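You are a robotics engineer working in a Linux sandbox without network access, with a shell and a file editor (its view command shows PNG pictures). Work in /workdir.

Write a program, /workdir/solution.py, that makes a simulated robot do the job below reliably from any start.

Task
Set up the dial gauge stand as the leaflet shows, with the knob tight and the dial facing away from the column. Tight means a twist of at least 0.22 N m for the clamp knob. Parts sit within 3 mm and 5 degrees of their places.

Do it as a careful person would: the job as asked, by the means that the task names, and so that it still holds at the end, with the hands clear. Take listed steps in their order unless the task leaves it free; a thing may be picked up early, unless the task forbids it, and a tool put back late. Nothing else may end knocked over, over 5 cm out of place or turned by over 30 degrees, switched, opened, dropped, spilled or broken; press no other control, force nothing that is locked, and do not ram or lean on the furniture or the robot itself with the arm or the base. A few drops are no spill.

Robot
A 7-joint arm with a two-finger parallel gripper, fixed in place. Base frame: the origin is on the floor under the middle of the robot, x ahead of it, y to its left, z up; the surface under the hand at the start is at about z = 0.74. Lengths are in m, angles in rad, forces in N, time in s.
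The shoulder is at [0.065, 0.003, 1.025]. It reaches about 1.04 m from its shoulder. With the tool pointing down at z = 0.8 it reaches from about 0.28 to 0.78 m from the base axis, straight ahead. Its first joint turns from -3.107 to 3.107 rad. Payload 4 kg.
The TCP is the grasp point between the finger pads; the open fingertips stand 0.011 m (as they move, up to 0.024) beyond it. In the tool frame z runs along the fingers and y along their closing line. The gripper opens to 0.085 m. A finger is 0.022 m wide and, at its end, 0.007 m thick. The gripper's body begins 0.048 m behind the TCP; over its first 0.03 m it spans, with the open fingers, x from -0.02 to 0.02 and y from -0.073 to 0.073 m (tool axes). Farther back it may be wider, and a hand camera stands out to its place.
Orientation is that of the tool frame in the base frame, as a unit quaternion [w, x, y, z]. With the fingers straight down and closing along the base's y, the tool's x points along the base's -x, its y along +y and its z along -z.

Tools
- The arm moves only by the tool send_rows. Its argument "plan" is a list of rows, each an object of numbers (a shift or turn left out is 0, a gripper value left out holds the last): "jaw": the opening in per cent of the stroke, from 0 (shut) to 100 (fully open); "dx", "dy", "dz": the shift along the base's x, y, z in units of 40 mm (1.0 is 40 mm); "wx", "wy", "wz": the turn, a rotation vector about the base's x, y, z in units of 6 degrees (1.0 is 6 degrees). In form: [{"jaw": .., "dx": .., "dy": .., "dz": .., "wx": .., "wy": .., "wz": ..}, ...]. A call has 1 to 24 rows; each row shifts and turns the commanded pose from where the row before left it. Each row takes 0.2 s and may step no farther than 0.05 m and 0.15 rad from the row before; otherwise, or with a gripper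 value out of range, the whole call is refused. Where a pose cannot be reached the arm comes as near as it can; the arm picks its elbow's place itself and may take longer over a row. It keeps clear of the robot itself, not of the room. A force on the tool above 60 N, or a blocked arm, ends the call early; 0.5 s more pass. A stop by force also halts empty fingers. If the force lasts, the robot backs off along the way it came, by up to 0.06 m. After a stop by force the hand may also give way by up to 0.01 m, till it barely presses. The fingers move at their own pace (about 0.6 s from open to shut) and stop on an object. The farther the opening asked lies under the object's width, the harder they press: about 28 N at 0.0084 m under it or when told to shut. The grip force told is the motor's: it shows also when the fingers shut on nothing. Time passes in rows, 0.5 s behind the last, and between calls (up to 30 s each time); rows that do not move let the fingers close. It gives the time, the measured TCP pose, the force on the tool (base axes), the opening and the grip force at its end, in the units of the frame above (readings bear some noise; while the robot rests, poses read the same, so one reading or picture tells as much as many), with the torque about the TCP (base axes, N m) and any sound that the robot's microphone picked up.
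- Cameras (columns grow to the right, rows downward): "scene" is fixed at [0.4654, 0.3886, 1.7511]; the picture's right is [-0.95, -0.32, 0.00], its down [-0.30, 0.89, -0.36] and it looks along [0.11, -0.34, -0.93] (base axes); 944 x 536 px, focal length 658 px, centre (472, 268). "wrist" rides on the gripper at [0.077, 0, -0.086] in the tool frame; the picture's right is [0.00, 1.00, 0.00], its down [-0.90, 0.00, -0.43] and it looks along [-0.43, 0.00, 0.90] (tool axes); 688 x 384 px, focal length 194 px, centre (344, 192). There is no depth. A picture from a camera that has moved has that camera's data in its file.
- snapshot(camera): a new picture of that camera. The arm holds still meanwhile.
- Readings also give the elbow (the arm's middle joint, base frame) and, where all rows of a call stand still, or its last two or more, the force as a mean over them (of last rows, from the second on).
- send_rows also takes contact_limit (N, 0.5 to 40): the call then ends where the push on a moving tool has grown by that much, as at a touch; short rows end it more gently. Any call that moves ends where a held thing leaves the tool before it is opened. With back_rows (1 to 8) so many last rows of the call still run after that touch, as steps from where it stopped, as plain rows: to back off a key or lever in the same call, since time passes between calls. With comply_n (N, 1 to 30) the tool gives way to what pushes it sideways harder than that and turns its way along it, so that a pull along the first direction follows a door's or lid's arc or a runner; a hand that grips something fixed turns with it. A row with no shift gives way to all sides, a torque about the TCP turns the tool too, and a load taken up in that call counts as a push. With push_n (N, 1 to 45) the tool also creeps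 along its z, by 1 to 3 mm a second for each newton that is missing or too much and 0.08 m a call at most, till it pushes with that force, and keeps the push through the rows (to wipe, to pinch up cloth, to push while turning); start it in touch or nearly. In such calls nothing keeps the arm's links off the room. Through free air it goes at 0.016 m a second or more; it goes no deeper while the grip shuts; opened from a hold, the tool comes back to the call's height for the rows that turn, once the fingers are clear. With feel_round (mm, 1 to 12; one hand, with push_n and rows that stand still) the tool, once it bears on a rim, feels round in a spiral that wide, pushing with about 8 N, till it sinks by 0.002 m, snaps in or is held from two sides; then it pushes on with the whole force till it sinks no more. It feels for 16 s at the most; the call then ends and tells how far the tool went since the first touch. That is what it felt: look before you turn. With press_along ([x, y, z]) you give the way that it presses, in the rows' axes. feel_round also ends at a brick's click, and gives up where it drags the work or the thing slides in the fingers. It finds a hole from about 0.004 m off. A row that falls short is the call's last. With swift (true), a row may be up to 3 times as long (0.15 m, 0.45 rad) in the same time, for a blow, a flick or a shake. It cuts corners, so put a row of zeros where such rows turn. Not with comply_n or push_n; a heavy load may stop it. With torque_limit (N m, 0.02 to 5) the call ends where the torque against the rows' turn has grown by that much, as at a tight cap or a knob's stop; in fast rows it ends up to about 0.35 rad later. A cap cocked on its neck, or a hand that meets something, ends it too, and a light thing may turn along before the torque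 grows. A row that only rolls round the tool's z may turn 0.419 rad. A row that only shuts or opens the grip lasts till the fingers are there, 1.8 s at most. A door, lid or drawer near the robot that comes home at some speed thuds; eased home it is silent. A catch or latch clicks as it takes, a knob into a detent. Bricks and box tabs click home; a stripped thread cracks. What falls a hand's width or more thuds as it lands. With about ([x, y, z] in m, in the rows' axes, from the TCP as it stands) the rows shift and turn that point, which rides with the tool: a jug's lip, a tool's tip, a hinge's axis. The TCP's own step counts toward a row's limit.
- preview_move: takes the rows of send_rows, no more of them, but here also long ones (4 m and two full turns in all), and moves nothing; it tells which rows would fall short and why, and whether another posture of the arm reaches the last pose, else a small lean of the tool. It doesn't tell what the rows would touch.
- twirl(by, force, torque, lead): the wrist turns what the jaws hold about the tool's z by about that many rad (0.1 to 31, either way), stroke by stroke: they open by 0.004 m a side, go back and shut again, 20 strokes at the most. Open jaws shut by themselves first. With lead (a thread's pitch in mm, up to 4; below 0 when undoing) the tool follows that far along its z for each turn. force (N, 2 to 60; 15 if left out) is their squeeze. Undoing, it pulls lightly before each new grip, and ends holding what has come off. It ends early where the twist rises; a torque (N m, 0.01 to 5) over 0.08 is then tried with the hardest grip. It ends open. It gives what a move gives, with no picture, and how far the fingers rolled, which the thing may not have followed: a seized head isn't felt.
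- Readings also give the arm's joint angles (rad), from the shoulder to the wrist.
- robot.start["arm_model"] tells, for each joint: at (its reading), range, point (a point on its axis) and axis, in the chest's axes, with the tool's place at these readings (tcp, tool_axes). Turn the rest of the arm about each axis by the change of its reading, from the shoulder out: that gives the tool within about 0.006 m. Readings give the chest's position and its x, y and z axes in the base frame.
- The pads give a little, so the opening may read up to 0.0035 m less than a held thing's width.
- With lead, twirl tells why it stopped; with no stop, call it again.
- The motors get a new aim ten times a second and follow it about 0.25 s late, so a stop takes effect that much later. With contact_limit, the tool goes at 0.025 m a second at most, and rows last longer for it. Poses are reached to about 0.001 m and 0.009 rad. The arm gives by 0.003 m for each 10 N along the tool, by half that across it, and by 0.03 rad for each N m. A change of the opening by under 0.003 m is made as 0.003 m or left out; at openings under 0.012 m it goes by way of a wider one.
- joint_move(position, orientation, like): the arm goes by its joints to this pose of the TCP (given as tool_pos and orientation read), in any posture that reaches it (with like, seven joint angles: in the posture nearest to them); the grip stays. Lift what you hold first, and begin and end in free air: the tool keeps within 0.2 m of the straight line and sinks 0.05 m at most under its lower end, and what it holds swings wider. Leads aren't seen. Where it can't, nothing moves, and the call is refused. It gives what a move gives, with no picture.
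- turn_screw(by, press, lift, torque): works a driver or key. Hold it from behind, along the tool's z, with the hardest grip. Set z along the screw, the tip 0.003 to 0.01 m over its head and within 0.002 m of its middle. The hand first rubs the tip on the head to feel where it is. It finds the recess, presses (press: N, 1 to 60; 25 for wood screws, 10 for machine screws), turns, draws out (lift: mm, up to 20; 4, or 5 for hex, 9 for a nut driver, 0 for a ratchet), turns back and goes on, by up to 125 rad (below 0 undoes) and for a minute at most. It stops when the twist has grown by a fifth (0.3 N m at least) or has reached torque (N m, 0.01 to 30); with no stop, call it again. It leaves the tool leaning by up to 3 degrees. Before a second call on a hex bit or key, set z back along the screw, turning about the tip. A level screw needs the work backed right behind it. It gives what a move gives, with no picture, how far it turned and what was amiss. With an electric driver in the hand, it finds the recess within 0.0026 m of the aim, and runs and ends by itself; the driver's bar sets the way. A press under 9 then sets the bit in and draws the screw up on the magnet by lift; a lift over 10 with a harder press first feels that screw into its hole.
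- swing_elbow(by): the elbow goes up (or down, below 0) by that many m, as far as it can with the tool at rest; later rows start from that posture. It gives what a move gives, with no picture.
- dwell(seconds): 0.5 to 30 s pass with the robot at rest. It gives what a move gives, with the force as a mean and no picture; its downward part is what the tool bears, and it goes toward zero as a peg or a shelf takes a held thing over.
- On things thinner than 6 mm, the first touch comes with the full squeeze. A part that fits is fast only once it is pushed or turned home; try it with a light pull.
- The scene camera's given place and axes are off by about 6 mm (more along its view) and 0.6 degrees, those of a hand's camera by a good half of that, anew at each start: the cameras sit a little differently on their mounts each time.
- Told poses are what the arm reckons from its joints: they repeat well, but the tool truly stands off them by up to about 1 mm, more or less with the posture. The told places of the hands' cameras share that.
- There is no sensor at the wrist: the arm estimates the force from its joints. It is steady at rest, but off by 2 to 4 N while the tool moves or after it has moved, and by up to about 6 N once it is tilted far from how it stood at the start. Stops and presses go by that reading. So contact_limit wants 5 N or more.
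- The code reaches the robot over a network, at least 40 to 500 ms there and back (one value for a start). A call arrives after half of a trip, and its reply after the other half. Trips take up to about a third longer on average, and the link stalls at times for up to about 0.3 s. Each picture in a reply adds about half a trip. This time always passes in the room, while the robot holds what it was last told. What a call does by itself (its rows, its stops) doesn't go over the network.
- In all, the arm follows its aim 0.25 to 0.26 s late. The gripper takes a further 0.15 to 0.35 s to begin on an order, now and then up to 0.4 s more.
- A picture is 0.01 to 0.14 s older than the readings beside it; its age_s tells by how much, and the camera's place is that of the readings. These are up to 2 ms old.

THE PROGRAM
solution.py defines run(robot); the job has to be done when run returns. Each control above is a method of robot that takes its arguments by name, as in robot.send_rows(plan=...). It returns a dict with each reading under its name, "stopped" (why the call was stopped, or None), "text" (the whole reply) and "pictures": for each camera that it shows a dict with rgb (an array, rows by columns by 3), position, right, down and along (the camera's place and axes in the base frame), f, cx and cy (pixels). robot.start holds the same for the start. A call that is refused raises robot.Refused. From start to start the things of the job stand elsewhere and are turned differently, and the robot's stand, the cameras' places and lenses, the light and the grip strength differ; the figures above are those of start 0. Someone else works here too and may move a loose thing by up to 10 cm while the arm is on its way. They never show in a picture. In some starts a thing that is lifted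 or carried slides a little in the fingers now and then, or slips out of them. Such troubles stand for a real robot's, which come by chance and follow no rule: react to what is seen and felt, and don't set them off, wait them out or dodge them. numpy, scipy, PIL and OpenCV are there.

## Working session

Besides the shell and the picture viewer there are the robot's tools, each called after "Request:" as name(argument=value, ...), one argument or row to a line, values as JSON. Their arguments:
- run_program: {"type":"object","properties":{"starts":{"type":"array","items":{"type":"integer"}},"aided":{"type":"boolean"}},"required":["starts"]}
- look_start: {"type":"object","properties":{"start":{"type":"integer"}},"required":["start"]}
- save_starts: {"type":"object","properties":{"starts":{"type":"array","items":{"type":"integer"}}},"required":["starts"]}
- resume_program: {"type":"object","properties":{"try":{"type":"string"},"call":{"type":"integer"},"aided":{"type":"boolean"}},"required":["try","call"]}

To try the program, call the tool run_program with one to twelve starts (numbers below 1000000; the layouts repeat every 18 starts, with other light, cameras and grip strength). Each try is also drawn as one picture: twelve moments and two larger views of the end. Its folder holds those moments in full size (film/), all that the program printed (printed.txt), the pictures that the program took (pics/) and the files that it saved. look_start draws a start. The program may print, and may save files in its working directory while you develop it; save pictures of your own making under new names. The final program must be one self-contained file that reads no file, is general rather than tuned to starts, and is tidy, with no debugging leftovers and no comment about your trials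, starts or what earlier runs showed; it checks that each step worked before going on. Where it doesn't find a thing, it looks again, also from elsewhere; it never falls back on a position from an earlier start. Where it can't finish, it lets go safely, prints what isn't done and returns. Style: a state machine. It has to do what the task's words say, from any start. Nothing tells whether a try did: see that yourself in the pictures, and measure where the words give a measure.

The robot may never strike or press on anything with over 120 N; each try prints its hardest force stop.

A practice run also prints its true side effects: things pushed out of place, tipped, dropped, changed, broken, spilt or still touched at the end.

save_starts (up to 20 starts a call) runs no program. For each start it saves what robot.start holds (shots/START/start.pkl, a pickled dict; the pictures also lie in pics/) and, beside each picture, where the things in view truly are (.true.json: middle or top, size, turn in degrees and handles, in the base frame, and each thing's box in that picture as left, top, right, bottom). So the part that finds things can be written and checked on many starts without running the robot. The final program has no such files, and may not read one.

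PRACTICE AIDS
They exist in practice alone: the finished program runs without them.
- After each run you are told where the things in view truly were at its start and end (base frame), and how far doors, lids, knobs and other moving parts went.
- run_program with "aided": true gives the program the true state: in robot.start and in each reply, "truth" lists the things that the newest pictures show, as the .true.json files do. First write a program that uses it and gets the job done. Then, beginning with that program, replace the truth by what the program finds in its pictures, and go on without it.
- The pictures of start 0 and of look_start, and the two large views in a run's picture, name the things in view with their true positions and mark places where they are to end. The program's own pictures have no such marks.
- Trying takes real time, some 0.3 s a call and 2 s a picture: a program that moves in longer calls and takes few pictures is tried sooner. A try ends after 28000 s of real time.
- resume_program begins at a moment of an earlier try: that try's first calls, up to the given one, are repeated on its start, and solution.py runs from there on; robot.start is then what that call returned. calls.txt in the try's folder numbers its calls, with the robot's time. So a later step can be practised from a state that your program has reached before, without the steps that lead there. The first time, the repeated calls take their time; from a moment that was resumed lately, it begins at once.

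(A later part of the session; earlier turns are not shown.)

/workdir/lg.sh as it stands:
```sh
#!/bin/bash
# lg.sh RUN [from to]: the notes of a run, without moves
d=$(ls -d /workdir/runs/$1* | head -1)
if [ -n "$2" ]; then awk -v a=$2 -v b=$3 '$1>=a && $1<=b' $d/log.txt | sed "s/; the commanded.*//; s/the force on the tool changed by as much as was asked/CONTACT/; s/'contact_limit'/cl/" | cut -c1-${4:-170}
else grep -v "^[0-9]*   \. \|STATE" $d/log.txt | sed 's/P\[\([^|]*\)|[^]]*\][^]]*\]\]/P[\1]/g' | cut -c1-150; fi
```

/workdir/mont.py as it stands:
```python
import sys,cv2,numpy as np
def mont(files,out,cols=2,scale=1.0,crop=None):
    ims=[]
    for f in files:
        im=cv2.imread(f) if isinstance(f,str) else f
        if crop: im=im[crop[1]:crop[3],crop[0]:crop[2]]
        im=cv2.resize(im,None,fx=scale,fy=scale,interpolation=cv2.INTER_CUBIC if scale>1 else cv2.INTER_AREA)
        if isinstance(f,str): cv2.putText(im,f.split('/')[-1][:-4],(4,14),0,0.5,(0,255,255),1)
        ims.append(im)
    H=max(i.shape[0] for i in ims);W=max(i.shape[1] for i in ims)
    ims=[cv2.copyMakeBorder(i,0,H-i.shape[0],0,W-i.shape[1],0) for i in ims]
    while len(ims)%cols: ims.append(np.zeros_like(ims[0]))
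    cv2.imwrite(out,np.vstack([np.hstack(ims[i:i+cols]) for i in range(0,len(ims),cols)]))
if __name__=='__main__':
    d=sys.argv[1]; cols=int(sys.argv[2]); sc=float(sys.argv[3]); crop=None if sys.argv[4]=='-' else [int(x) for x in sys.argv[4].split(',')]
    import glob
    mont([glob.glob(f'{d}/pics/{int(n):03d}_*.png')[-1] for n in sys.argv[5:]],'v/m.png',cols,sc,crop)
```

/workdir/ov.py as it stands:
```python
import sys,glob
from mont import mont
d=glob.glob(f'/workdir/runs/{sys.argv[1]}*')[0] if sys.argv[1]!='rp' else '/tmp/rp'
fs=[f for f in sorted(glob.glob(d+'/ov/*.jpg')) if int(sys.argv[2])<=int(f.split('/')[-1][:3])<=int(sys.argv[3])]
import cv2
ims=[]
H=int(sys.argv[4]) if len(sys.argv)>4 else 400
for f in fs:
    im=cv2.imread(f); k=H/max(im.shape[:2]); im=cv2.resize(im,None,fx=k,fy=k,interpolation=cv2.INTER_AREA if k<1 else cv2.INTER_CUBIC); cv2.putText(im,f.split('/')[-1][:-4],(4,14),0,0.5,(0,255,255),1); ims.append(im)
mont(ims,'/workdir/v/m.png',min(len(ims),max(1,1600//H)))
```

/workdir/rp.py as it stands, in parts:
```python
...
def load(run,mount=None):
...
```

Request:
run_program(
  starts=[18,20,21,22,24,25,26,27],
  aided=true,
)

```text
start 18: the program ran to its end; ended at 525 s after 176 calls; force stops 0; side effects: none; picture: runs/016_start18/film.png
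truly, at the start (base frame, m): grooved anvil middle [0.456, 0.227, 0.747], turned -89.0 degrees; setting cylinder middle [0.659, 0.384, 0.75], turned 163.0 degrees; height sleeve middle [0.599, -0.047, 0.766], turned -42.0 degrees; gauge bracket middle [0.666, 0.253, 0.751], turned 171.0 degrees; flanged bush middle [0.663, -0.118, 0.796], turned -59.0 degrees; dial gauge middle [0.793, -0.063, 0.75], turned 180.0 degrees; clamp knob middle [0.503, -0.031, 0.751], turned 143.0 degrees; granite stand base middle [0.685, 0.09, 0.8], turned -90.0 degrees
truly, at the end (base frame, m): grooved anvil middle [0.653, 0.09, 0.787], turned -119.0 degrees; setting cylinder middle [0.653, 0.091, 0.804], turned 134.0 degrees; height sleeve middle [0.713, 0.09, 0.806], turned -42.0 degrees; gauge bracket middle [0.694, 0.091, 0.843], turned -90.0 degrees; flanged bush middle [0.653, 0.091, 0.848], turned -45.0 degrees; dial gauge middle [0.653, 0.091, 0.873], turned -90.0 degrees; clamp knob middle [0.713, 0.09, 0.865], turned 21.0 degrees; granite stand base middle [0.685, 0.09, 0.8], turned -90.0 degrees; gauge rest middle [0.679, -0.144, 0.767], turned -59.0 degrees; gauge stand leaflet middle [0.962, 0.106, 0.873], turned -91.0 degrees
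The stand is set up. Not seen in the last look: height sleeve.

start 20: the program ran to its end; ended at 851 s after 300 calls; force stops 0; side effects: none; picture: runs/016_start20/film.png
truly, at the start (base frame, m): grooved anvil middle [0.678, 0.183, 0.747], turned -27.0 degrees; setting cylinder middle [0.79, 0.156, 0.75], turned 85.0 degrees; height sleeve middle [0.55, -0.008, 0.766], turned -138.0 degrees; gauge bracket middle [0.532, 0.168, 0.751], turned -125.0 degrees; flanged bush middle [0.708, -0.13, 0.796], turned -89.0 degrees; dial gauge middle [0.772, -0.295, 0.75], turned 35.0 degrees; clamp knob middle [0.523, -0.161, 0.751], turned 146.0 degrees; granite stand base middle [0.685, -0.01, 0.8], turned -90.0 degrees; gauge rest middle [0.708, -0.16, 0.767], turned -89.0 degrees
truly, at the end (base frame, m): grooved anvil middle [0.653, -0.01, 0.787], turned -32.0 degrees; setting cylinder middle [0.653, -0.01, 0.804], turned 70.0 degrees; height sleeve middle [0.714, -0.01, 0.806], turned -138.0 degrees; gauge bracket middle [0.694, -0.009, 0.843], turned -90.0 degrees; flanged bush middle [0.653, -0.009, 0.848], turned -75.0 degrees; dial gauge middle [0.653, -0.009, 0.873], turned -90.0 degrees; clamp knob middle [0.713, -0.01, 0.865], turned 42.0 degrees; granite stand base middle [0.685, -0.01, 0.8], turned -90.0 degrees; gauge rest middle [0.708, -0.16, 0.767], turned -89.0 degrees; gauge stand leaflet middle [0.968, 0.019, 0.873], turned -91.0 degrees
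The stand is set up. Not seen in the last look: flanged bush.

start 21: the program ran to its end; ended at 783 s after 252 calls; force stops 0; side effects: none; picture: runs/016_start21/film.png
truly, at the start (base frame, m): grooved anvil middle [0.54, 0.304, 0.747], turned -58.0 degrees; setting cylinder middle [0.675, 0.283, 0.75], turned -139.0 degrees; height sleeve middle [0.635, 0.022, 0.766], turned 23.0 degrees; gauge bracket middle [0.655, 0.427, 0.751], turned 143.0 degrees; flanged bush middle [0.72, -0.079, 0.796], turned -88.0 degrees; dial gauge middle [0.508, -0.099, 0.75], turned -100.0 degrees; clamp knob middle [0.793, -0.021, 0.751], turned -125.0 degrees
truly, at the end (base frame, m): grooved anvil middle [0.653, 0.14, 0.787], turned -87.0 degrees; setting cylinder middle [0.654, 0.141, 0.804], turned -169.0 degrees; gauge bracket middle [0.694, 0.14, 0.843], turned -90.0 degrees; flanged bush middle [0.653, 0.14, 0.848], turned -88.0 degrees; dial gauge middle [0.653, 0.14, 0.873], turned -90.0 degrees; clamp knob middle [0.713, 0.14, 0.865], turned 61.0 degrees; granite stand base middle [0.685, 0.14, 0.8], turned -90.0 degrees; gauge rest middle [0.721, -0.109, 0.767], turned -88.0 degrees; gauge stand leaflet middle [0.941, 0.182, 0.873], turned -88.0 degrees
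The stand is set up. Not seen in the last look: flanged bush.

start 22: the program ran to its end; ended at 596 s after 207 calls; force stops 0; side effects: none; picture: runs/016_start22/film.png
truly, at the start (base frame, m): grooved anvil middle [0.608, 0.263, 0.747], turned -126.0 degrees; setting cylinder middle [0.57, 0.199, 0.75], turned -65.0 degrees; height sleeve middle [0.556, -0.098, 0.766], turned -24.0 degrees; gauge bracket middle [0.744, 0.257, 0.751], turned -41.0 degrees; flanged bush middle [0.755, -0.109, 0.796], turned -79.0 degrees; dial gauge middle [0.581, 0.03, 0.75], turned -15.0 degrees; clamp knob middle [0.8, 0.093, 0.751], turned -147.0 degrees
truly, at the end (base frame, m): grooved anvil middle [0.653, 0.04, 0.787], turned -156.0 degrees; setting cylinder middle [0.654, 0.04, 0.804], turned -80.0 degrees; height sleeve middle [0.713, 0.04, 0.806], turned -10.0 degrees; gauge bracket middle [0.694, 0.04, 0.843], turned -90.0 degrees; flanged bush middle [0.653, 0.04, 0.848], turned -65.0 degrees; dial gauge middle [0.653, 0.04, 0.873], turned -90.0 degrees; clamp knob middle [0.713, 0.04, 0.865], turned 1.0 degrees; granite stand base middle [0.685, 0.04, 0.8], turned -90.0 degrees; gauge rest middle [0.761, -0.139, 0.767], turned -79.0 degrees; gauge stand leaflet middle [0.946, 0.028, 0.873], turned -90.0 degrees
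The stand is set up.

start 24: the program ran to its end; ended at 566 s after 192 calls; force stops 0; side effects: none; picture: runs/016_start24/film.png
truly, at the start (base frame, m): grooved anvil middle [0.537, 0.144, 0.747], turned 96.0 degrees; setting cylinder middle [0.744, 0.304, 0.75], turned -155.0 degrees; height sleeve middle [0.508, 0.063, 0.766], turned 90.0 degrees; gauge bracket middle [0.723, 0.502, 0.751], turned -39.0 degrees; flanged bush middle [0.695, -0.108, 0.796], turned -117.0 degrees; dial gauge middle [0.782, 0.007, 0.75], turned -38.0 degrees; clamp knob middle [0.557, 0.253, 0.751], turned -47.0 degrees
truly, at the end (base frame, m): grooved anvil middle [0.653, 0.14, 0.787], turned 79.0 degrees; setting cylinder middle [0.654, 0.14, 0.804], turned 175.0 degrees; gauge bracket middle [0.694, 0.14, 0.843], turned -90.0 degrees; flanged bush middle [0.653, 0.14, 0.848], turned -105.0 degrees; dial gauge middle [0.653, 0.14, 0.873], turned -90.0 degrees; clamp knob middle [0.713, 0.14, 0.865], turned 171.0 degrees; granite stand base middle [0.685, 0.14, 0.8], turned -90.0 degrees; gauge rest middle [0.682, -0.135, 0.767], turned -117.0 degrees; gauge stand leaflet middle [0.945, 0.151, 0.873], turned -90.0 degrees
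The stand is set up. Not seen in the last look: height sleeve.

start 25: the program ran to its end; ended at 571 s after 195 calls; force stops 0; side effects: none; picture: runs/016_start25/film.png
truly, at the start (base frame, m): grooved anvil middle [0.635, 0.307, 0.747], turned 44.0 degrees; setting cylinder middle [0.515, 0.44, 0.75], turned 16.0 degrees; height sleeve middle [0.711, 0.306, 0.766], turned 33.0 degrees; gauge bracket middle [0.759, 0.502, 0.751], turned 136.0 degrees; flanged bush middle [0.762, -0.038, 0.796], turned -85.0 degrees; dial gauge middle [0.611, -0.054, 0.75], turned -119.0 degrees; clamp knob middle [0.716, -0.156, 0.751], turned -165.0 degrees; gauge rest middle [0.765, -0.068, 0.767], turned -85.0 degrees
truly, at the end (base frame, m): grooved anvil middle [0.653, 0.14, 0.787], turned 13.0 degrees; setting cylinder middle [0.654, 0.141, 0.804], turned -29.0 degrees; gauge bracket middle [0.694, 0.14, 0.843], turned -90.0 degrees; flanged bush middle [0.653, 0.14, 0.848], turned -83.0 degrees; dial gauge middle [0.653, 0.14, 0.873], turned -90.0 degrees; clamp knob middle [0.713, 0.14, 0.865], turned 89.0 degrees; granite stand base middle [0.685, 0.14, 0.8], turned -90.0 degrees; gauge rest middle [0.765, -0.068, 0.767], turned -85.0 degrees; gauge stand leaflet middle [0.936, 0.134, 0.873], turned -98.0 degrees
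The stand is set up.

start 26: the program ran to its end; ended at 599 s after 195 calls; force stops 0; side effects: none; picture: runs/016_start26/film.png
truly, at the start (base frame, m): grooved anvil middle [0.692, 0.215, 0.747], turned 15.0 degrees; setting cylinder middle [0.818, 0.067, 0.75], turned -164.0 degrees; height sleeve middle [0.545, 0.126, 0.766], turned 113.0 degrees; gauge bracket middle [0.444, 0.267, 0.751], turned -73.0 degrees; flanged bush middle [0.626, -0.156, 0.796], turned -105.0 degrees; dial gauge middle [0.746, -0.146, 0.75], turned 10.0 degrees; clamp knob middle [0.554, -0.074, 0.751], turned 91.0 degrees; gauge rest middle [0.618, -0.185, 0.767], turned -105.0 degrees; granite stand base middle [0.685, 0.04, 0.8], turned -90.0 degrees
truly, at the end (base frame, m): grooved anvil middle [0.653, 0.04, 0.787], turned 0.0 degrees; setting cylinder middle [0.653, 0.04, 0.804], turned -148.0 degrees; height sleeve middle [0.713, 0.04, 0.806], turned 102.0 degrees; gauge bracket middle [0.694, 0.04, 0.843], turned -90.0 degrees; flanged bush middle [0.653, 0.04, 0.848], turned -95.0 degrees; dial gauge middle [0.653, 0.04, 0.873], turned -101.0 degrees; clamp knob middle [0.713, 0.04, 0.865], turned -4.0 degrees; granite stand base middle [0.685, 0.04, 0.8], turned -90.0 degrees; gauge rest middle [0.618, -0.185, 0.767], turned -105.0 degrees; gauge stand leaflet middle [0.961, 0.054, 0.873], turned -89.0 degrees
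The stand is set up.

start 27: the program ran to its end; ended at 908 s after 337 calls; force stops 0; side effects: none; picture: runs/016_start27/film.png
truly, at the start (base frame, m): grooved anvil middle [0.652, 0.226, 0.747], turned 113.0 degrees; setting cylinder middle [0.609, 0.299, 0.75], turned -87.0 degrees; height sleeve middle [0.529, 0.298, 0.766], turned -89.0 degrees; gauge bracket middle [0.496, 0.129, 0.751], turned 97.0 degrees; flanged bush middle [0.789, -0.142, 0.796], turned -120.0 degrees; dial gauge middle [0.562, -0.234, 0.75], turned -42.0 degrees; clamp knob middle [0.467, 0.0, 0.751], turned -143.0 degrees; granite stand base middle [0.685, 0.04, 0.8], turned -90.0 degrees
truly, at the end (base frame, m): grooved anvil middle [0.653, 0.04, 0.787], turned 102.0 degrees; setting cylinder middle [0.654, 0.04, 0.804], turned -116.0 degrees; height sleeve middle [0.713, 0.04, 0.806], turned -122.0 degrees; gauge bracket middle [0.694, 0.04, 0.843], turned -90.0 degrees; flanged bush middle [0.653, 0.04, 0.848], turned -105.0 degrees; dial gauge middle [0.655, 0.03, 0.873], turned -79.0 degrees; clamp knob middle [0.713, 0.04, 0.865], turned 101.0 degrees; granite stand base middle [0.685, 0.04, 0.8], turned -90.0 degrees; gauge rest middle [0.775, -0.168, 0.767], turned -120.0 degrees
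Not done: dial gauge. Last trouble: it is not in the fingers.
```

```bash
cd /workdir && for s in 18 20 21 22 24 25 26 27; do echo == $s; grep -h "SETBACK\|REFUSED\|plan park\|STATE INSPECT\|STATE SEARCH\|Traceback" runs/016_start$s/log.txt | cut -c1-110 | sed 's/P\[.*//' | tr '\n' '|'; echo; done; ./lg.sh 016_start26 160 200
```

```text
== 18

== 20
36 SETBACK it is not in the fingers|38 STATE INSPECT grooved anvil|55 SETBACK the arm was stopped on its way|57 STATE INSPECT grooved anvil|66 STATE INSPECT grooved anvil|75 STATE INSPECT grooved anvil|86 STATE INSPECT grooved anvil|96 STATE INSPECT grooved anvil|105 STATE INSPECT grooved anvil|110 STATE INSPECT grooved anvil|243 STATE INSPECT dial gauge|249 STATE INSPECT dial gauge|266 SETBACK the arm was stopped on its way|268 STATE INSPECT dial gauge|
== 21
69 STATE INSPECT height sleeve|74 STATE INSPECT height sleeve|90 SETBACK the arm was stopped on its way|92 STATE INSPECT height sleeve|98 STATE INSPECT height sleeve|104 SETBACK there is no way to take it|104 STATE INSPECT height sleeve|109 STATE INSPECT height sleeve|114 STATE INSPECT height sleeve|119 STATE INSPECT height sleeve|165 plan park 0.662 |
== 22
105 plan park 0.734 |164 plan park 4.144 |
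== 24
148 plan park 2.497 |
== 25
86 plan park 1.679 |
== 26
76 SETBACK the arm was stopped on its way|78 STATE INSPECT height sleeve|
== 27
36 SETBACK it is not in the fingers|38 STATE INSPECT grooved anvil|54 SETBACK the arm was stopped on its way|56 STATE INSPECT grooved anvil|129 SETBACK it is not in the fingers|131 STATE INSPECT gauge bracket|225 STATE INSPECT dial gauge|232 STATE SEARCH dial gauge|247 STATE INSPECT dial gauge|253 STATE SEARCH dial gauge|268 STATE INSPECT dial gauge|273 STATE SEARCH dial gauge|288 STATE INSPECT dial gauge|294 STATE SEARCH dial gauge|309 STATE INSPECT dial gauge|314 STATE SEARCH dial gauge|329 STATE INSPECT dial gauge|
160 held 0.7875 0.7863 [-0.57 -0.23  0.01] [0. 0. 0.]
160 stand 0.8518 [ 0.48 -0.5   0.  ] -0.117
160 bracket 0.8756 [-0.   -0.25  0.  ] 0.0173
160 align [-0.19  0.44 36.  ] [0.   0.   0.03]
161   . send_rows 4x[ 0.2 -0.4 -9. ] {cl: 8} [0.6528 0.0396 0.9082] F [0 -1.1 0.4] w 0.0219 33.9 t 505 
161 STATE SEAT flanged bush
162   . send_rows 24x[  0.    0.  -28.3] {cl: 7} [0.6539 0.0391 0.8816] F [3.5 -0.7 4.3] w 0.0219 34 t 510.6 
163   . send_rows 2x[ 0.   0.  -2.4] {cl: 7} [0.6539 0.0391 0.8815] F [2.4 -0.7 7.2] w 0.0219 34 t 511.7 
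163 seating 0.005491 [ 2.4 -0.7  7.2] [0.06 0.25 0.01]
163 seated 0.005491 [ 2.4 -0.7  7.2]
163 STATE RELEASE flanged bush
164   . send_rows 1x[0 0 0]  [0.6538 0.0392 0.8813] F [1.5 -0.2 0.8] w 0.0339 0.1 t 513.5 
165   . send_rows 3x[ 0.6  0.2 19.8]  [0.6535 0.0396 0.8971] F [0.8 -0.6 1.1] w 0.0339 0 t 514.9 
165 STATE CHECK flanged bush
166 stand 0.6566 [0.71 0.17 0.  ] 0.06878
166 bracket 0.7533 [-0.   -0.12  0.  ] -0.03012
166 on seat flanged bush 0.88 [ 0.    0.   -1.23] [0. 0. 0.]
166 STATE CHOOSE flanged bush
166 STATE APPROACH dial gauge
166 plan fit 2.469 P[0.7418 -0.1244 0.7654|x [-0.63  0.76 -0.13] z [ 0.08 -0.1  -0.99]] P[0.6376 0.0392 0.8960|x [0.13 0.5  0.86] z [ 0.99 -0.07 -0.11]]
167   . send_rows 1x[0 0 0]  [0.6535 0.0396 0.8967] F [0.7 -0.4 0.9] w 0.0681 0.1 t 517.9 
168   . send_rows 2x[ 0.  0. 40.]  [0.6532 0.0397 0.937] F [1.8 0.6 0.1] w 0.0681 0.2 t 520 
169   . joint_move   [0.7394 -0.1219 0.831] F [0.6 0.2 1.3] w 0.0681 0 t 527.9 
170   . send_rows 2x[  0.   0. -40.] {cl: 10} [0.7398 -0.1215 0.7905] F [0.5 -1 2.4] w 0.0681 0 t 530.3 
171 hover 0.6997 1.246 [ 0.71 -0.29  0.  ] 0.3768
171 STATE GRASP dial gauge
172   . send_rows 1x[ 0.7 -0.3  0. ]  [0.7405 -0.1225 0.7912] F [0.5 -0.3 1.7] w 0.0681 0.1 t 531.7 
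173   . send_rows 9x[  2.2  -2.6 -25.8] {cl: 8} [0.742 -0.1244 0.7644] F [0.2 -1.3 1.3] w 0.0681 0.1 t 534.3 
174   . send_rows 1x[0 0 0]  [0.742 -0.1247 0.7657] F [0.2 -0.8 1.4] w 0.0555 34.1 t 536.2 
175 grasped 0.7114 0.0555 [-0.69  0.65  0.35] [0.08 0.05 0.11]
176   . send_rows 4x[ 0.  0. 25.]  [0.742 -0.1248 0.7899] F [0.8 -1.7 -0.5] w 0.0555 33.1 t 538.1 
176 STATE CARRY dial gauge
177   . send_rows 3x[ 0.  0. 70.]  [0.7425 -0.1244 0.86] F [-0.2 -0.9 -1.9] w 0.0555 33.6 t 540.7 
178   . joint_move   [0.6375 0.0403 1.1] F [0.8 -2.4 -0.5] w 0.0552 33 t 550.2 
179   . send_rows 6x[   0.    0. -140.] {cl: 10} [0.6368 0.0403 0.9603] F [1.3 -1.5 -0.8] w 0.0552 33.5 t 556.5 
179 STATE ALIGN dial gauge
180 held 0.743 0.2926 [ 6.4  -2.29 -2.32] [-0.   -0.13  0.07]
180 stand 0.818 [0.37 3.57 0.  ] 0.9265
180 align [ 6.26 -3.57 61.73] [ 0.   -0.13 -0.3 ]
181   . send_rows 4x[-6.3  3.4 -6.7] {cl: 8} [0.6311 0.0437 0.9532] F [1 -2.1 -1.3] w 0.0552 33.1 t 559.1 
182 held 0.7321 0.7285 [-0.06  0.1  -0.04] [-0.   -0.08  0.05]
182 stand 0.7656 [0.32 2.14 0.  ] 0.8069
182 align [-0.13 -0.73 55.  ] [-0.    0.   -0.32]
183   . send_rows 1x[0.1 0.5 0. ] {cl: 8} [0.6312 0.0442 0.9532] F [1.5 -2.6 -1.4] w 0.0552 32.4 t 561 
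183 STATE SEAT dial gauge
184   . send_rows 24x[  0.    0.  -28.7] {cl: 7} [0.6313 0.0443 0.9252] F [2.9 -0.8 0] w 0.0552 33.2 t 566.6 
185   . send_rows 24x[  0.    0.  -28.7] {cl: 7} [0.6318 0.0454 0.8979] F [3.2 -1 4.7] w 0.0552 33.4 t 572.2 
186   . send_rows 1x[ 0.   0.  -1.2] {cl: 7} [0.6317 0.0454 0.8979] F [2.5 -1.1 6.4] w 0.0552 33.1 t 573.1 
186 seating -0.5725 [ 2.5 -1.1  6.4] [-0.32 0.67 0.33]
186 seated -0.5725 [ 2.5 -1.1  6.4]
186 STATE RELEASE dial gauge
187   . send_rows 1x[0 0 0]  [0.6317 0.0452 0.8978] F [1.9 -2.9 1.2] w 0.0675 0 t 575.3 
188   . send_rows 3x[-19.    2.2   4.9]  [0.612 0.0464 0.8998] F [2.4 -1.3 0.5] w 0.0675 0 t 576.7 
188 STATE CHECK dial gauge
189 on seat dial gauge 0.5129 [ 0.   0.  -0.2] [0. 0. 0.]
189 STATE CHOOSE dial gauge
189 STATE FINISH None
190   . send_rows 1x[0 0 0]  [0.6121 0.0463 0.8997] F [2.5 -1.2 0.4] w 0.0852 0 t 578.5 
191   . send_rows 8x[  0.   0. 200.]  [0.6118 0.0461 1.1] F [-0.1 -2.6 0.5] w 0.0852 0.1 t 582 
192   . joint_move   [0.5861 -0.0219 0.9236] F [2.6 -1.8 -0.4] w 0.0852 0 t 588.1 
194   . joint_move   [0.5795 0.0908 0.9231] F [0.3 -0.9 1.2] w 0.0852 0.1 t 598 
195 on seat grooved anvil 0.6167 [ 0.    0.   -3.35] [0. 0. 0.]
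195 on seat setting cylinder 0.5806 [-11.99   0.2    0.  ] [0. 0. 0.]
195 on seat height sleeve 0.7778 [0. 0. 0.] [0. 0. 0.]
195 on seat gauge bracket 0.5829 [ 0.   0.  -3.3] [0.   1.99 0.2 ]
195 on seat clamp knob 0.5883 [0.   0.   1.05] [0. 0. 0.]
195 on seat flanged bush 0.5172 [0.   0.   0.38] [0. 0. 0.]
195 on seat dial gauge 0.5181 [ 0.    0.   -1.76] [0. 0. 0.]
195 cpu 43.3
```

```bash
cd /workdir && python ov.py 016_start26 160 200 520; ./lg.sh 016_start27 | awk '$1>170' | cut -c1-130
```

```text
172 held 0.9011 0.9121 [0.25 0.22 0.59] [0. 0. 0.]
172 stand 0.755 [-0.05 -0.55  0.  ] 0.04341
172 align [ 0.02  0.21 23.  ] [-0.   -0.   -0.02]
174 seating -0.09739 [-2.9 -3.2  4.7] [0.27 0.35 0.17]
174 seated -0.09739 [-2.9 -3.2  4.7]
175 twirl 15.53 None
176 twirl 12.57 None
177 twirl 5.166 the twist at the wrist rose to the torque asked for
178 twirl 0.017 the twist at the wrist rose to the torque asked for
181 stand 0.7924 [0.02 0.16 0.  ] -0.02039
181 on seat clamp knob 0.8574 [0.   0.   0.75] [0. 0. 0.]
181 plan fit 0.7428 P[0.7829 -0.1407 0.8304] P[0.6463 0.0409 0.8824]
186 hover 0.625 0.8776 [-0.16  0.86  0.  ] 0
190 grasped 0.58 0.0211 [ 0.31 -0.01 -0.12] [-0.1   0.08 -0.06]
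195 held 0.871 0.8571 [-0.49  0.33 -0.34] [0. 0. 0.]
195 stand 0.8955 [-0.54  0.1   0.  ] 0.0768
195 bracket 0.8261 [ 0.   -0.04  0.  ] -0.08839
195 align [ 0.22 -0.08 36.  ] [ 0.   -0.    0.06]
198 seating 0.01501 [-0.9 -0.5  5.5] [0.11 0.12 0.24]
198 seated 0.01501 [-0.9 -0.5  5.5]
201 stand 0.8709 [-0.2  -0.16  0.  ] 0.0155
201 bracket 0.7452 [ 0.   -0.25  0.  ] -0.1239
201 on seat flanged bush 0.8571 [ 0.    0.   -0.33] [0. 0. 0.]
201 plan fit 1.953 P[0.5826 -0.2107 0.7663] P[0.6354 0.0407 0.9032]
206 hover 0.6801 1.931 [-1.39 -1.32  0.  ] 0.03112
210 grasped 0.7152 0.0561 [ 0.15 -0.51  0.73] [0.06 0.07 0.7 ]
215 held 0.817 0.8302 [-0.19 -0.48 -1.13] [0.   0.47 0.01]
215 stand 0.7005 [0.61 0.93 0.  ] 0.3212
215 align [-0.24 -0.32 64.  ] [ 0.   -0.   -0.13]
217 seating 47.44 [1.8 0.1 3.1] [-0.18 0.55 0.37]
218 seating 46.78 [1.1 1.2 4. ] [-0.2 0.63 -0.02]
220 seating 36.72 [2.3 0.5 0.2] [-0.11 0.24 -0.23]
222 seated -3.889 [0.1 0.4 4.4]
225 on seat dial gauge 0.2753 [ 0.    0.   22.38] [0. 0. 0.]
232 on seat dial gauge 0.2755 [ 0.    0.   -0.91] [0. 0. 0.]
232 find dial gauge 0.2755 P[0.6624 0.0411 0.8926] [0 0.2243 0 0.2755]
247 on seat dial gauge 0.2912 [0.   0.   4.89] [0. 0. 0.]
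247 find dial gauge 0.4224 P[0.9185 0.1128 0.7395] [0.4224 0.2088 0.2512 0.2912]
247 find setting cylinder 0.4876 P[0.2642 -0.1028 0.7395] [0.4876]
253 on seat dial gauge 0 [0. 0. 0.] [0. 0. 0.]
253 find dial gauge 0.392 P[0.9297 0.1154 0.7395] [0.392 0.1199 0]
268 on seat dial gauge 0.2958 [0.   0.   6.38] [0. 0. 0.]
268 find dial gauge 0.3615 P[0.9399 0.1056 0.7395] [0.3615 0.1731 0.2489 0.2958]
268 find setting cylinder 0.3897 P[0.2677 -0.1053 0.7395] [0.3897]
273 on seat dial gauge 0 [0. 0. 0.] [0. 0. 0.]
273 find dial gauge 0.2932 P[1.0055 0.0948 0.7395] [0.2932 0.08512 0]
288 on seat dial gauge 0.3265 [ 0.    0.   -0.94] [0. 0. 0.]
288 find dial gauge 0.4083 P[0.9157 0.1086 0.7395] [0.4083 0.2362 0.253 0.3265]
288 find setting cylinder 0.5137 P[0.2651 -0.1030 0.7395] [0.5137]
294 on seat dial gauge 0 [0. 0. 1.] [0. 0. 0.]
294 find dial gauge 0.3847 P[1.0057 0.0989 0.7395] [0.3847 0.1192 0]
309 on seat dial gauge 0.2681 [0.   0.   6.04] [0. 0. 0.]
309 find dial gauge 0.3662 P[0.9395 0.1031 0.7395] [0.3662 0.2455 0.2488 0.2681]
309 find setting cylinder 0.4706 P[0.2646 -0.1037 0.7395] [0.4706]
314 on seat dial gauge 0 [0. 0. 0.] [0. 0. 0.]
314 find dial gauge 0.3215 P[1.0076 0.0992 0.7395] [0.3215 0.1036 0]
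329 on seat dial gauge 0.2772 [ 0.    0.   -0.92] [0. 0. 0.]
329 find dial gauge 0.367 P[0.9193 0.1130 0.7395] [0.367 0.2548 0.2533 0.2772]
329 find setting cylinder 0.4259 P[0.2691 -0.1066 0.7395] [0.4259]
335 on seat dial gauge 0 [0. 0. 7.] [0. 0. 0.]
335 find dial gauge 0.3797 P[0.9305 0.1133 0.7395] [0.3797 0.09749 0]
337 cpu 85.1
```

View /workdir/v/m.png

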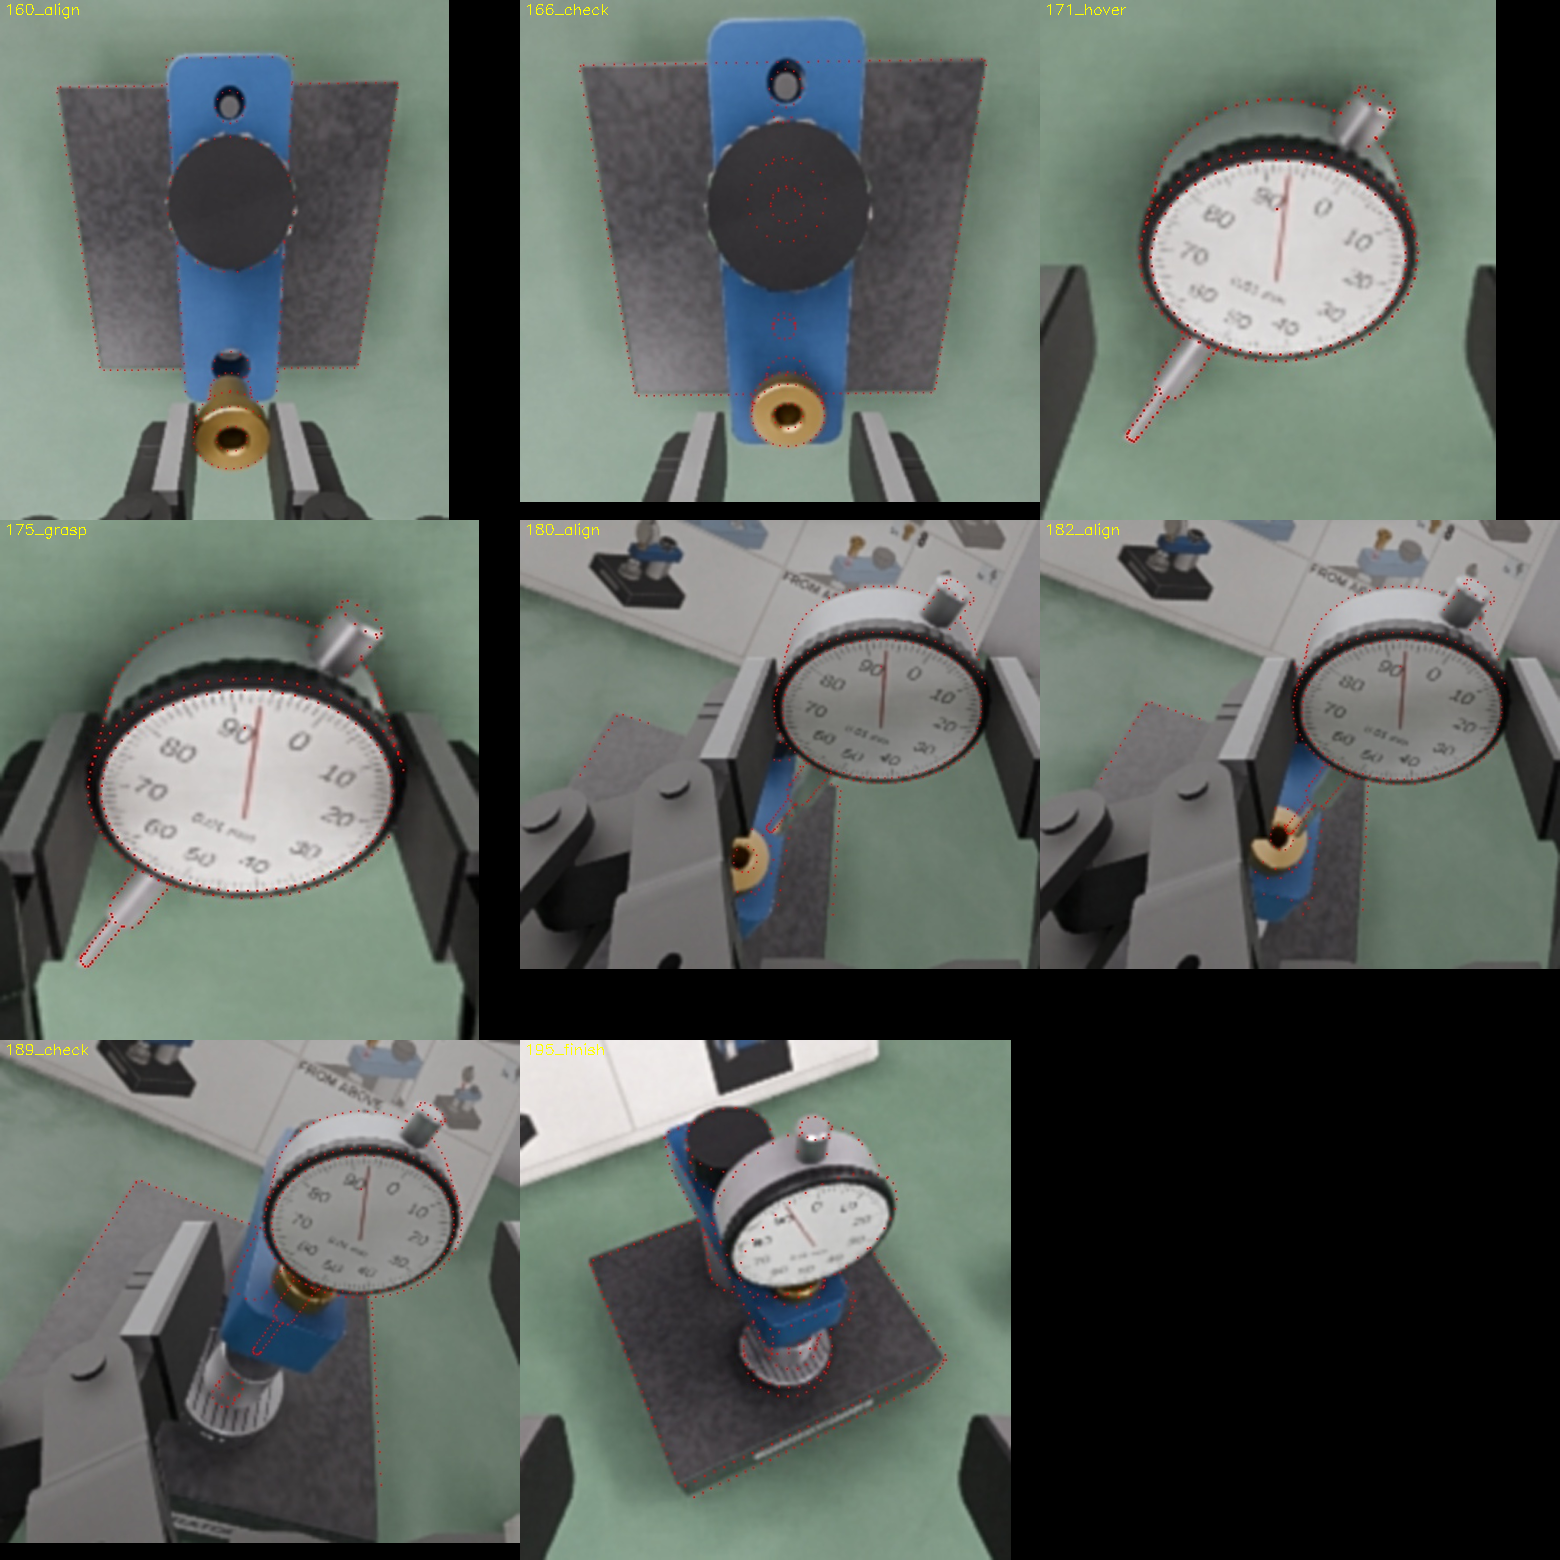

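```bash
cd /workdir && cat > tr.py <<'E'
import sys,glob,pickle
# tr.py RUN name from to : truth of a thing through the calls
s,C=pickle.load(open(glob.glob(f'/workdir/runs/{sys.argv[1]}*')[0]+'/rec.pkl','rb')); last=None
for n,(name,k,r) in enumerate(C):
    if isinstance(r,str) or not int(sys.argv[3])<=n+1<=int(sys.argv[4]): continue
    for t in r.get('truth',[]):
        if sys.argv[2] in t['name'] and 'leaflet' not in t['name']:
            d=(t['centre'],t['yaw'],t['tilt'],t['foot_top_z'])
            if d!=last: print(n+1,name,t['name'],*d)
            last=d
E
python tr.py 016_start26 dial 170 200; echo; python tr.py 016_start27 dial 200 240;  ./lg.sh 016_start27 210 226; python ov.py 016_start27 200 250 400
```

```text
170 send_rows dial gauge [0.746, -0.146, 0.75] 10.0 90 [0.74, 0.76]
176 send_rows dial gauge [0.746, -0.146, 0.774] 10.0 90 [0.764, 0.785]
177 send_rows dial gauge [0.747, -0.145, 0.845] 10.0 90 [0.834, 0.855]
178 joint_move dial gauge [0.658, 0.036, 1.075] -90.0 2 [1.015, 1.134]
179 send_rows dial gauge [0.657, 0.035, 0.935] -90.0 2 [0.876, 0.995]
181 send_rows dial gauge [0.651, 0.039, 0.928] -90.0 2 [0.868, 0.987]
182 snapshot dial gauge [0.652, 0.039, 0.928] -90.0 2 [0.868, 0.987]
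184 send_rows dial gauge [0.652, 0.04, 0.9] -90.0 2 [0.841, 0.96]
185 send_rows dial gauge [0.653, 0.041, 0.873] -89.0 2 [0.813, 0.932]
187 send_rows dial gauge [0.653, 0.04, 0.873] -89.0 0 [0.814, 0.931]
194 joint_move dial gauge [0.653, 0.04, 0.873] -101.0 0 [0.814, 0.931]

200 send_rows dial gauge [0.562, -0.234, 0.75] -42.0 90 [0.74, 0.76]
211 send_rows dial gauge [0.562, -0.234, 0.775] -42.0 90 [0.765, 0.785]
212 send_rows dial gauge [0.561, -0.234, 0.845] -42.0 90 [0.835, 0.855]
213 joint_move dial gauge [0.652, 0.039, 1.039] -90.0 0 [0.98, 1.097]
214 send_rows dial gauge [0.651, 0.037, 0.936] -90.0 5 [0.875, 0.997]
215 snapshot dial gauge [0.651, 0.037, 0.936] -90.0 5 [0.876, 0.997]
216 send_rows dial gauge [0.652, 0.038, 0.927] -90.0 5 [0.866, 0.988]
217 send_rows dial gauge [0.652, 0.038, 0.92] -90.0 5 [0.859, 0.981]
218 send_rows dial gauge [0.654, 0.039, 0.92] -90.0 8 [0.858, 0.982]
219 send_rows dial gauge [0.655, 0.036, 0.911] -90.0 13 [0.848, 0.974]
220 send_rows dial gauge [0.658, 0.037, 0.91] -89.0 16 [0.847, 0.973]
221 send_rows dial gauge [0.654, 0.032, 0.885] -84.0 33 [0.826, 0.943]
222 send_rows dial gauge [0.649, 0.031, 0.874] -83.0 42 [0.82, 0.928]
223 send_rows dial gauge [0.655, 0.03, 0.873] -79.0 72 [0.845, 0.901]
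210 grasped 0.7152 0.0561 [ 0.15 -0.51  0.73] [0.06 0.07 0.7 ]
211   . send_rows 4x[ 0.  0. 25.]  [0.5813 -0.2121 0.7918] F [-0.2 -1.3 -0.7] w 0.0561 24.1 t 605.2 
211 STATE CARRY dial gauge
212   . send_rows 3x[ 0.  0. 70.]  [0.5811 -0.2123 0.8621] F [-0.3 -2.6 -1.4] w 0.0561 23.8 t 607.5 
213   . joint_move   [0.6355 0.0399 1.068] F [1.5 0.3 -1.4] w 0.0561 23.6 t 614 
214   . send_rows 4x[   0.    0. -100.] {cl: 10} [0.6345 0.0401 0.9668] F [2.5 1.2 -0.6] w 0.0557 23.4 t 618.7 
214 STATE ALIGN dial gauge
215 held 0.817 0.8302 [-0.19 -0.48 -1.13] [0.   0.47 0.01]
215 stand 0.7005 [0.61 0.93 0.  ] 0.3212
215 align [-0.24 -0.32 64.  ] [ 0.   -0.   -0.13]
216   . send_rows 4x[ 0.2  0.3 -9. ] {cl: 8} [0.6359 0.0409 0.9577] F [2.8 -0.1 0.6] w 0.0557 23.7 t 621.1 
216 STATE SEAT dial gauge
217   . send_rows 24x[  0.    0.  -28.5] {cl: 7} [0.6359 0.041 0.9508] F [1.8 0.1 3.1] w 0.0557 24.1 t 623.9 stopped in row 11: CONTACT
217 seating 47.44 [1.8 0.1 3.1] [-0.18 0.55 0.37]
218   . send_rows 24x[  0.4   0.3 -23.7] {cl: 16} [0.6381 0.0425 0.9495] F [1.1 1.2 4] w 0.0557 22.7 t 628 stopped in row 16: CONTACT
218 seating 46.78 [1.1 1.2 4. ] [-0.2 0.63 -0.02]
219   . send_rows 6x[0 0 0] {'push_n': 12, 'feel_round': 3, 'press_along': [0, 0, -1]} [0.641 0.0409 0.94] F [3.4 -1.5 1.9] w 0.0552 22.8 t 635.3 stopped in row 6: it san
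220   . send_rows 24x[  0.    0.  -23.9] {cl: 16} [0.6462 0.0415 0.9381] F [2.3 0.5 0.2] w 0.0552 22.8 t 639.7 stopped in row 18: CONTACT
220 seating 36.72 [2.3 0.5 0.2] [-0.11 0.24 -0.23]
221   . send_rows 6x[0 0 0] {'push_n': 12, 'feel_round': 6, 'press_along': [0, 0, -1]} [0.6474 0.0372 0.9102] F [2.9 1.4 1.4] w 0.0552 22.7 t 649 stopped in row 6: it san
222   . send_rows 15x[  0.    0.  -14.8] {cl: 16} [0.6464 0.0361 0.8975] F [0.1 0.4 4.4] w 0.0552 22.9 t 652.7 
222 seated -3.889 [0.1 0.4 4.4]
222 STATE RELEASE dial gauge
223   . send_rows 1x[0 0 0]  [0.6463 0.036 0.8974] F [1.8 1.9 1.3] w 0.068 0 t 654.4 
224   . send_rows 5x[-29.3  -1.2  15.6]  [0.6173 0.0359 0.911] F [1.5 1 2.2] w 0.068 0.1 t 656.1 
224 STATE CHECK dial gauge
225 on seat dial gauge 0.2753 [ 0.    0.   22.38] [0. 0. 0.]
225 STATE INSPECT dial gauge
226   . send_rows 1x[0 0 0]  [0.6176 0.0357 0.9112] F [1.4 1 2.2] w 0.0851 0 t 657.8 
```

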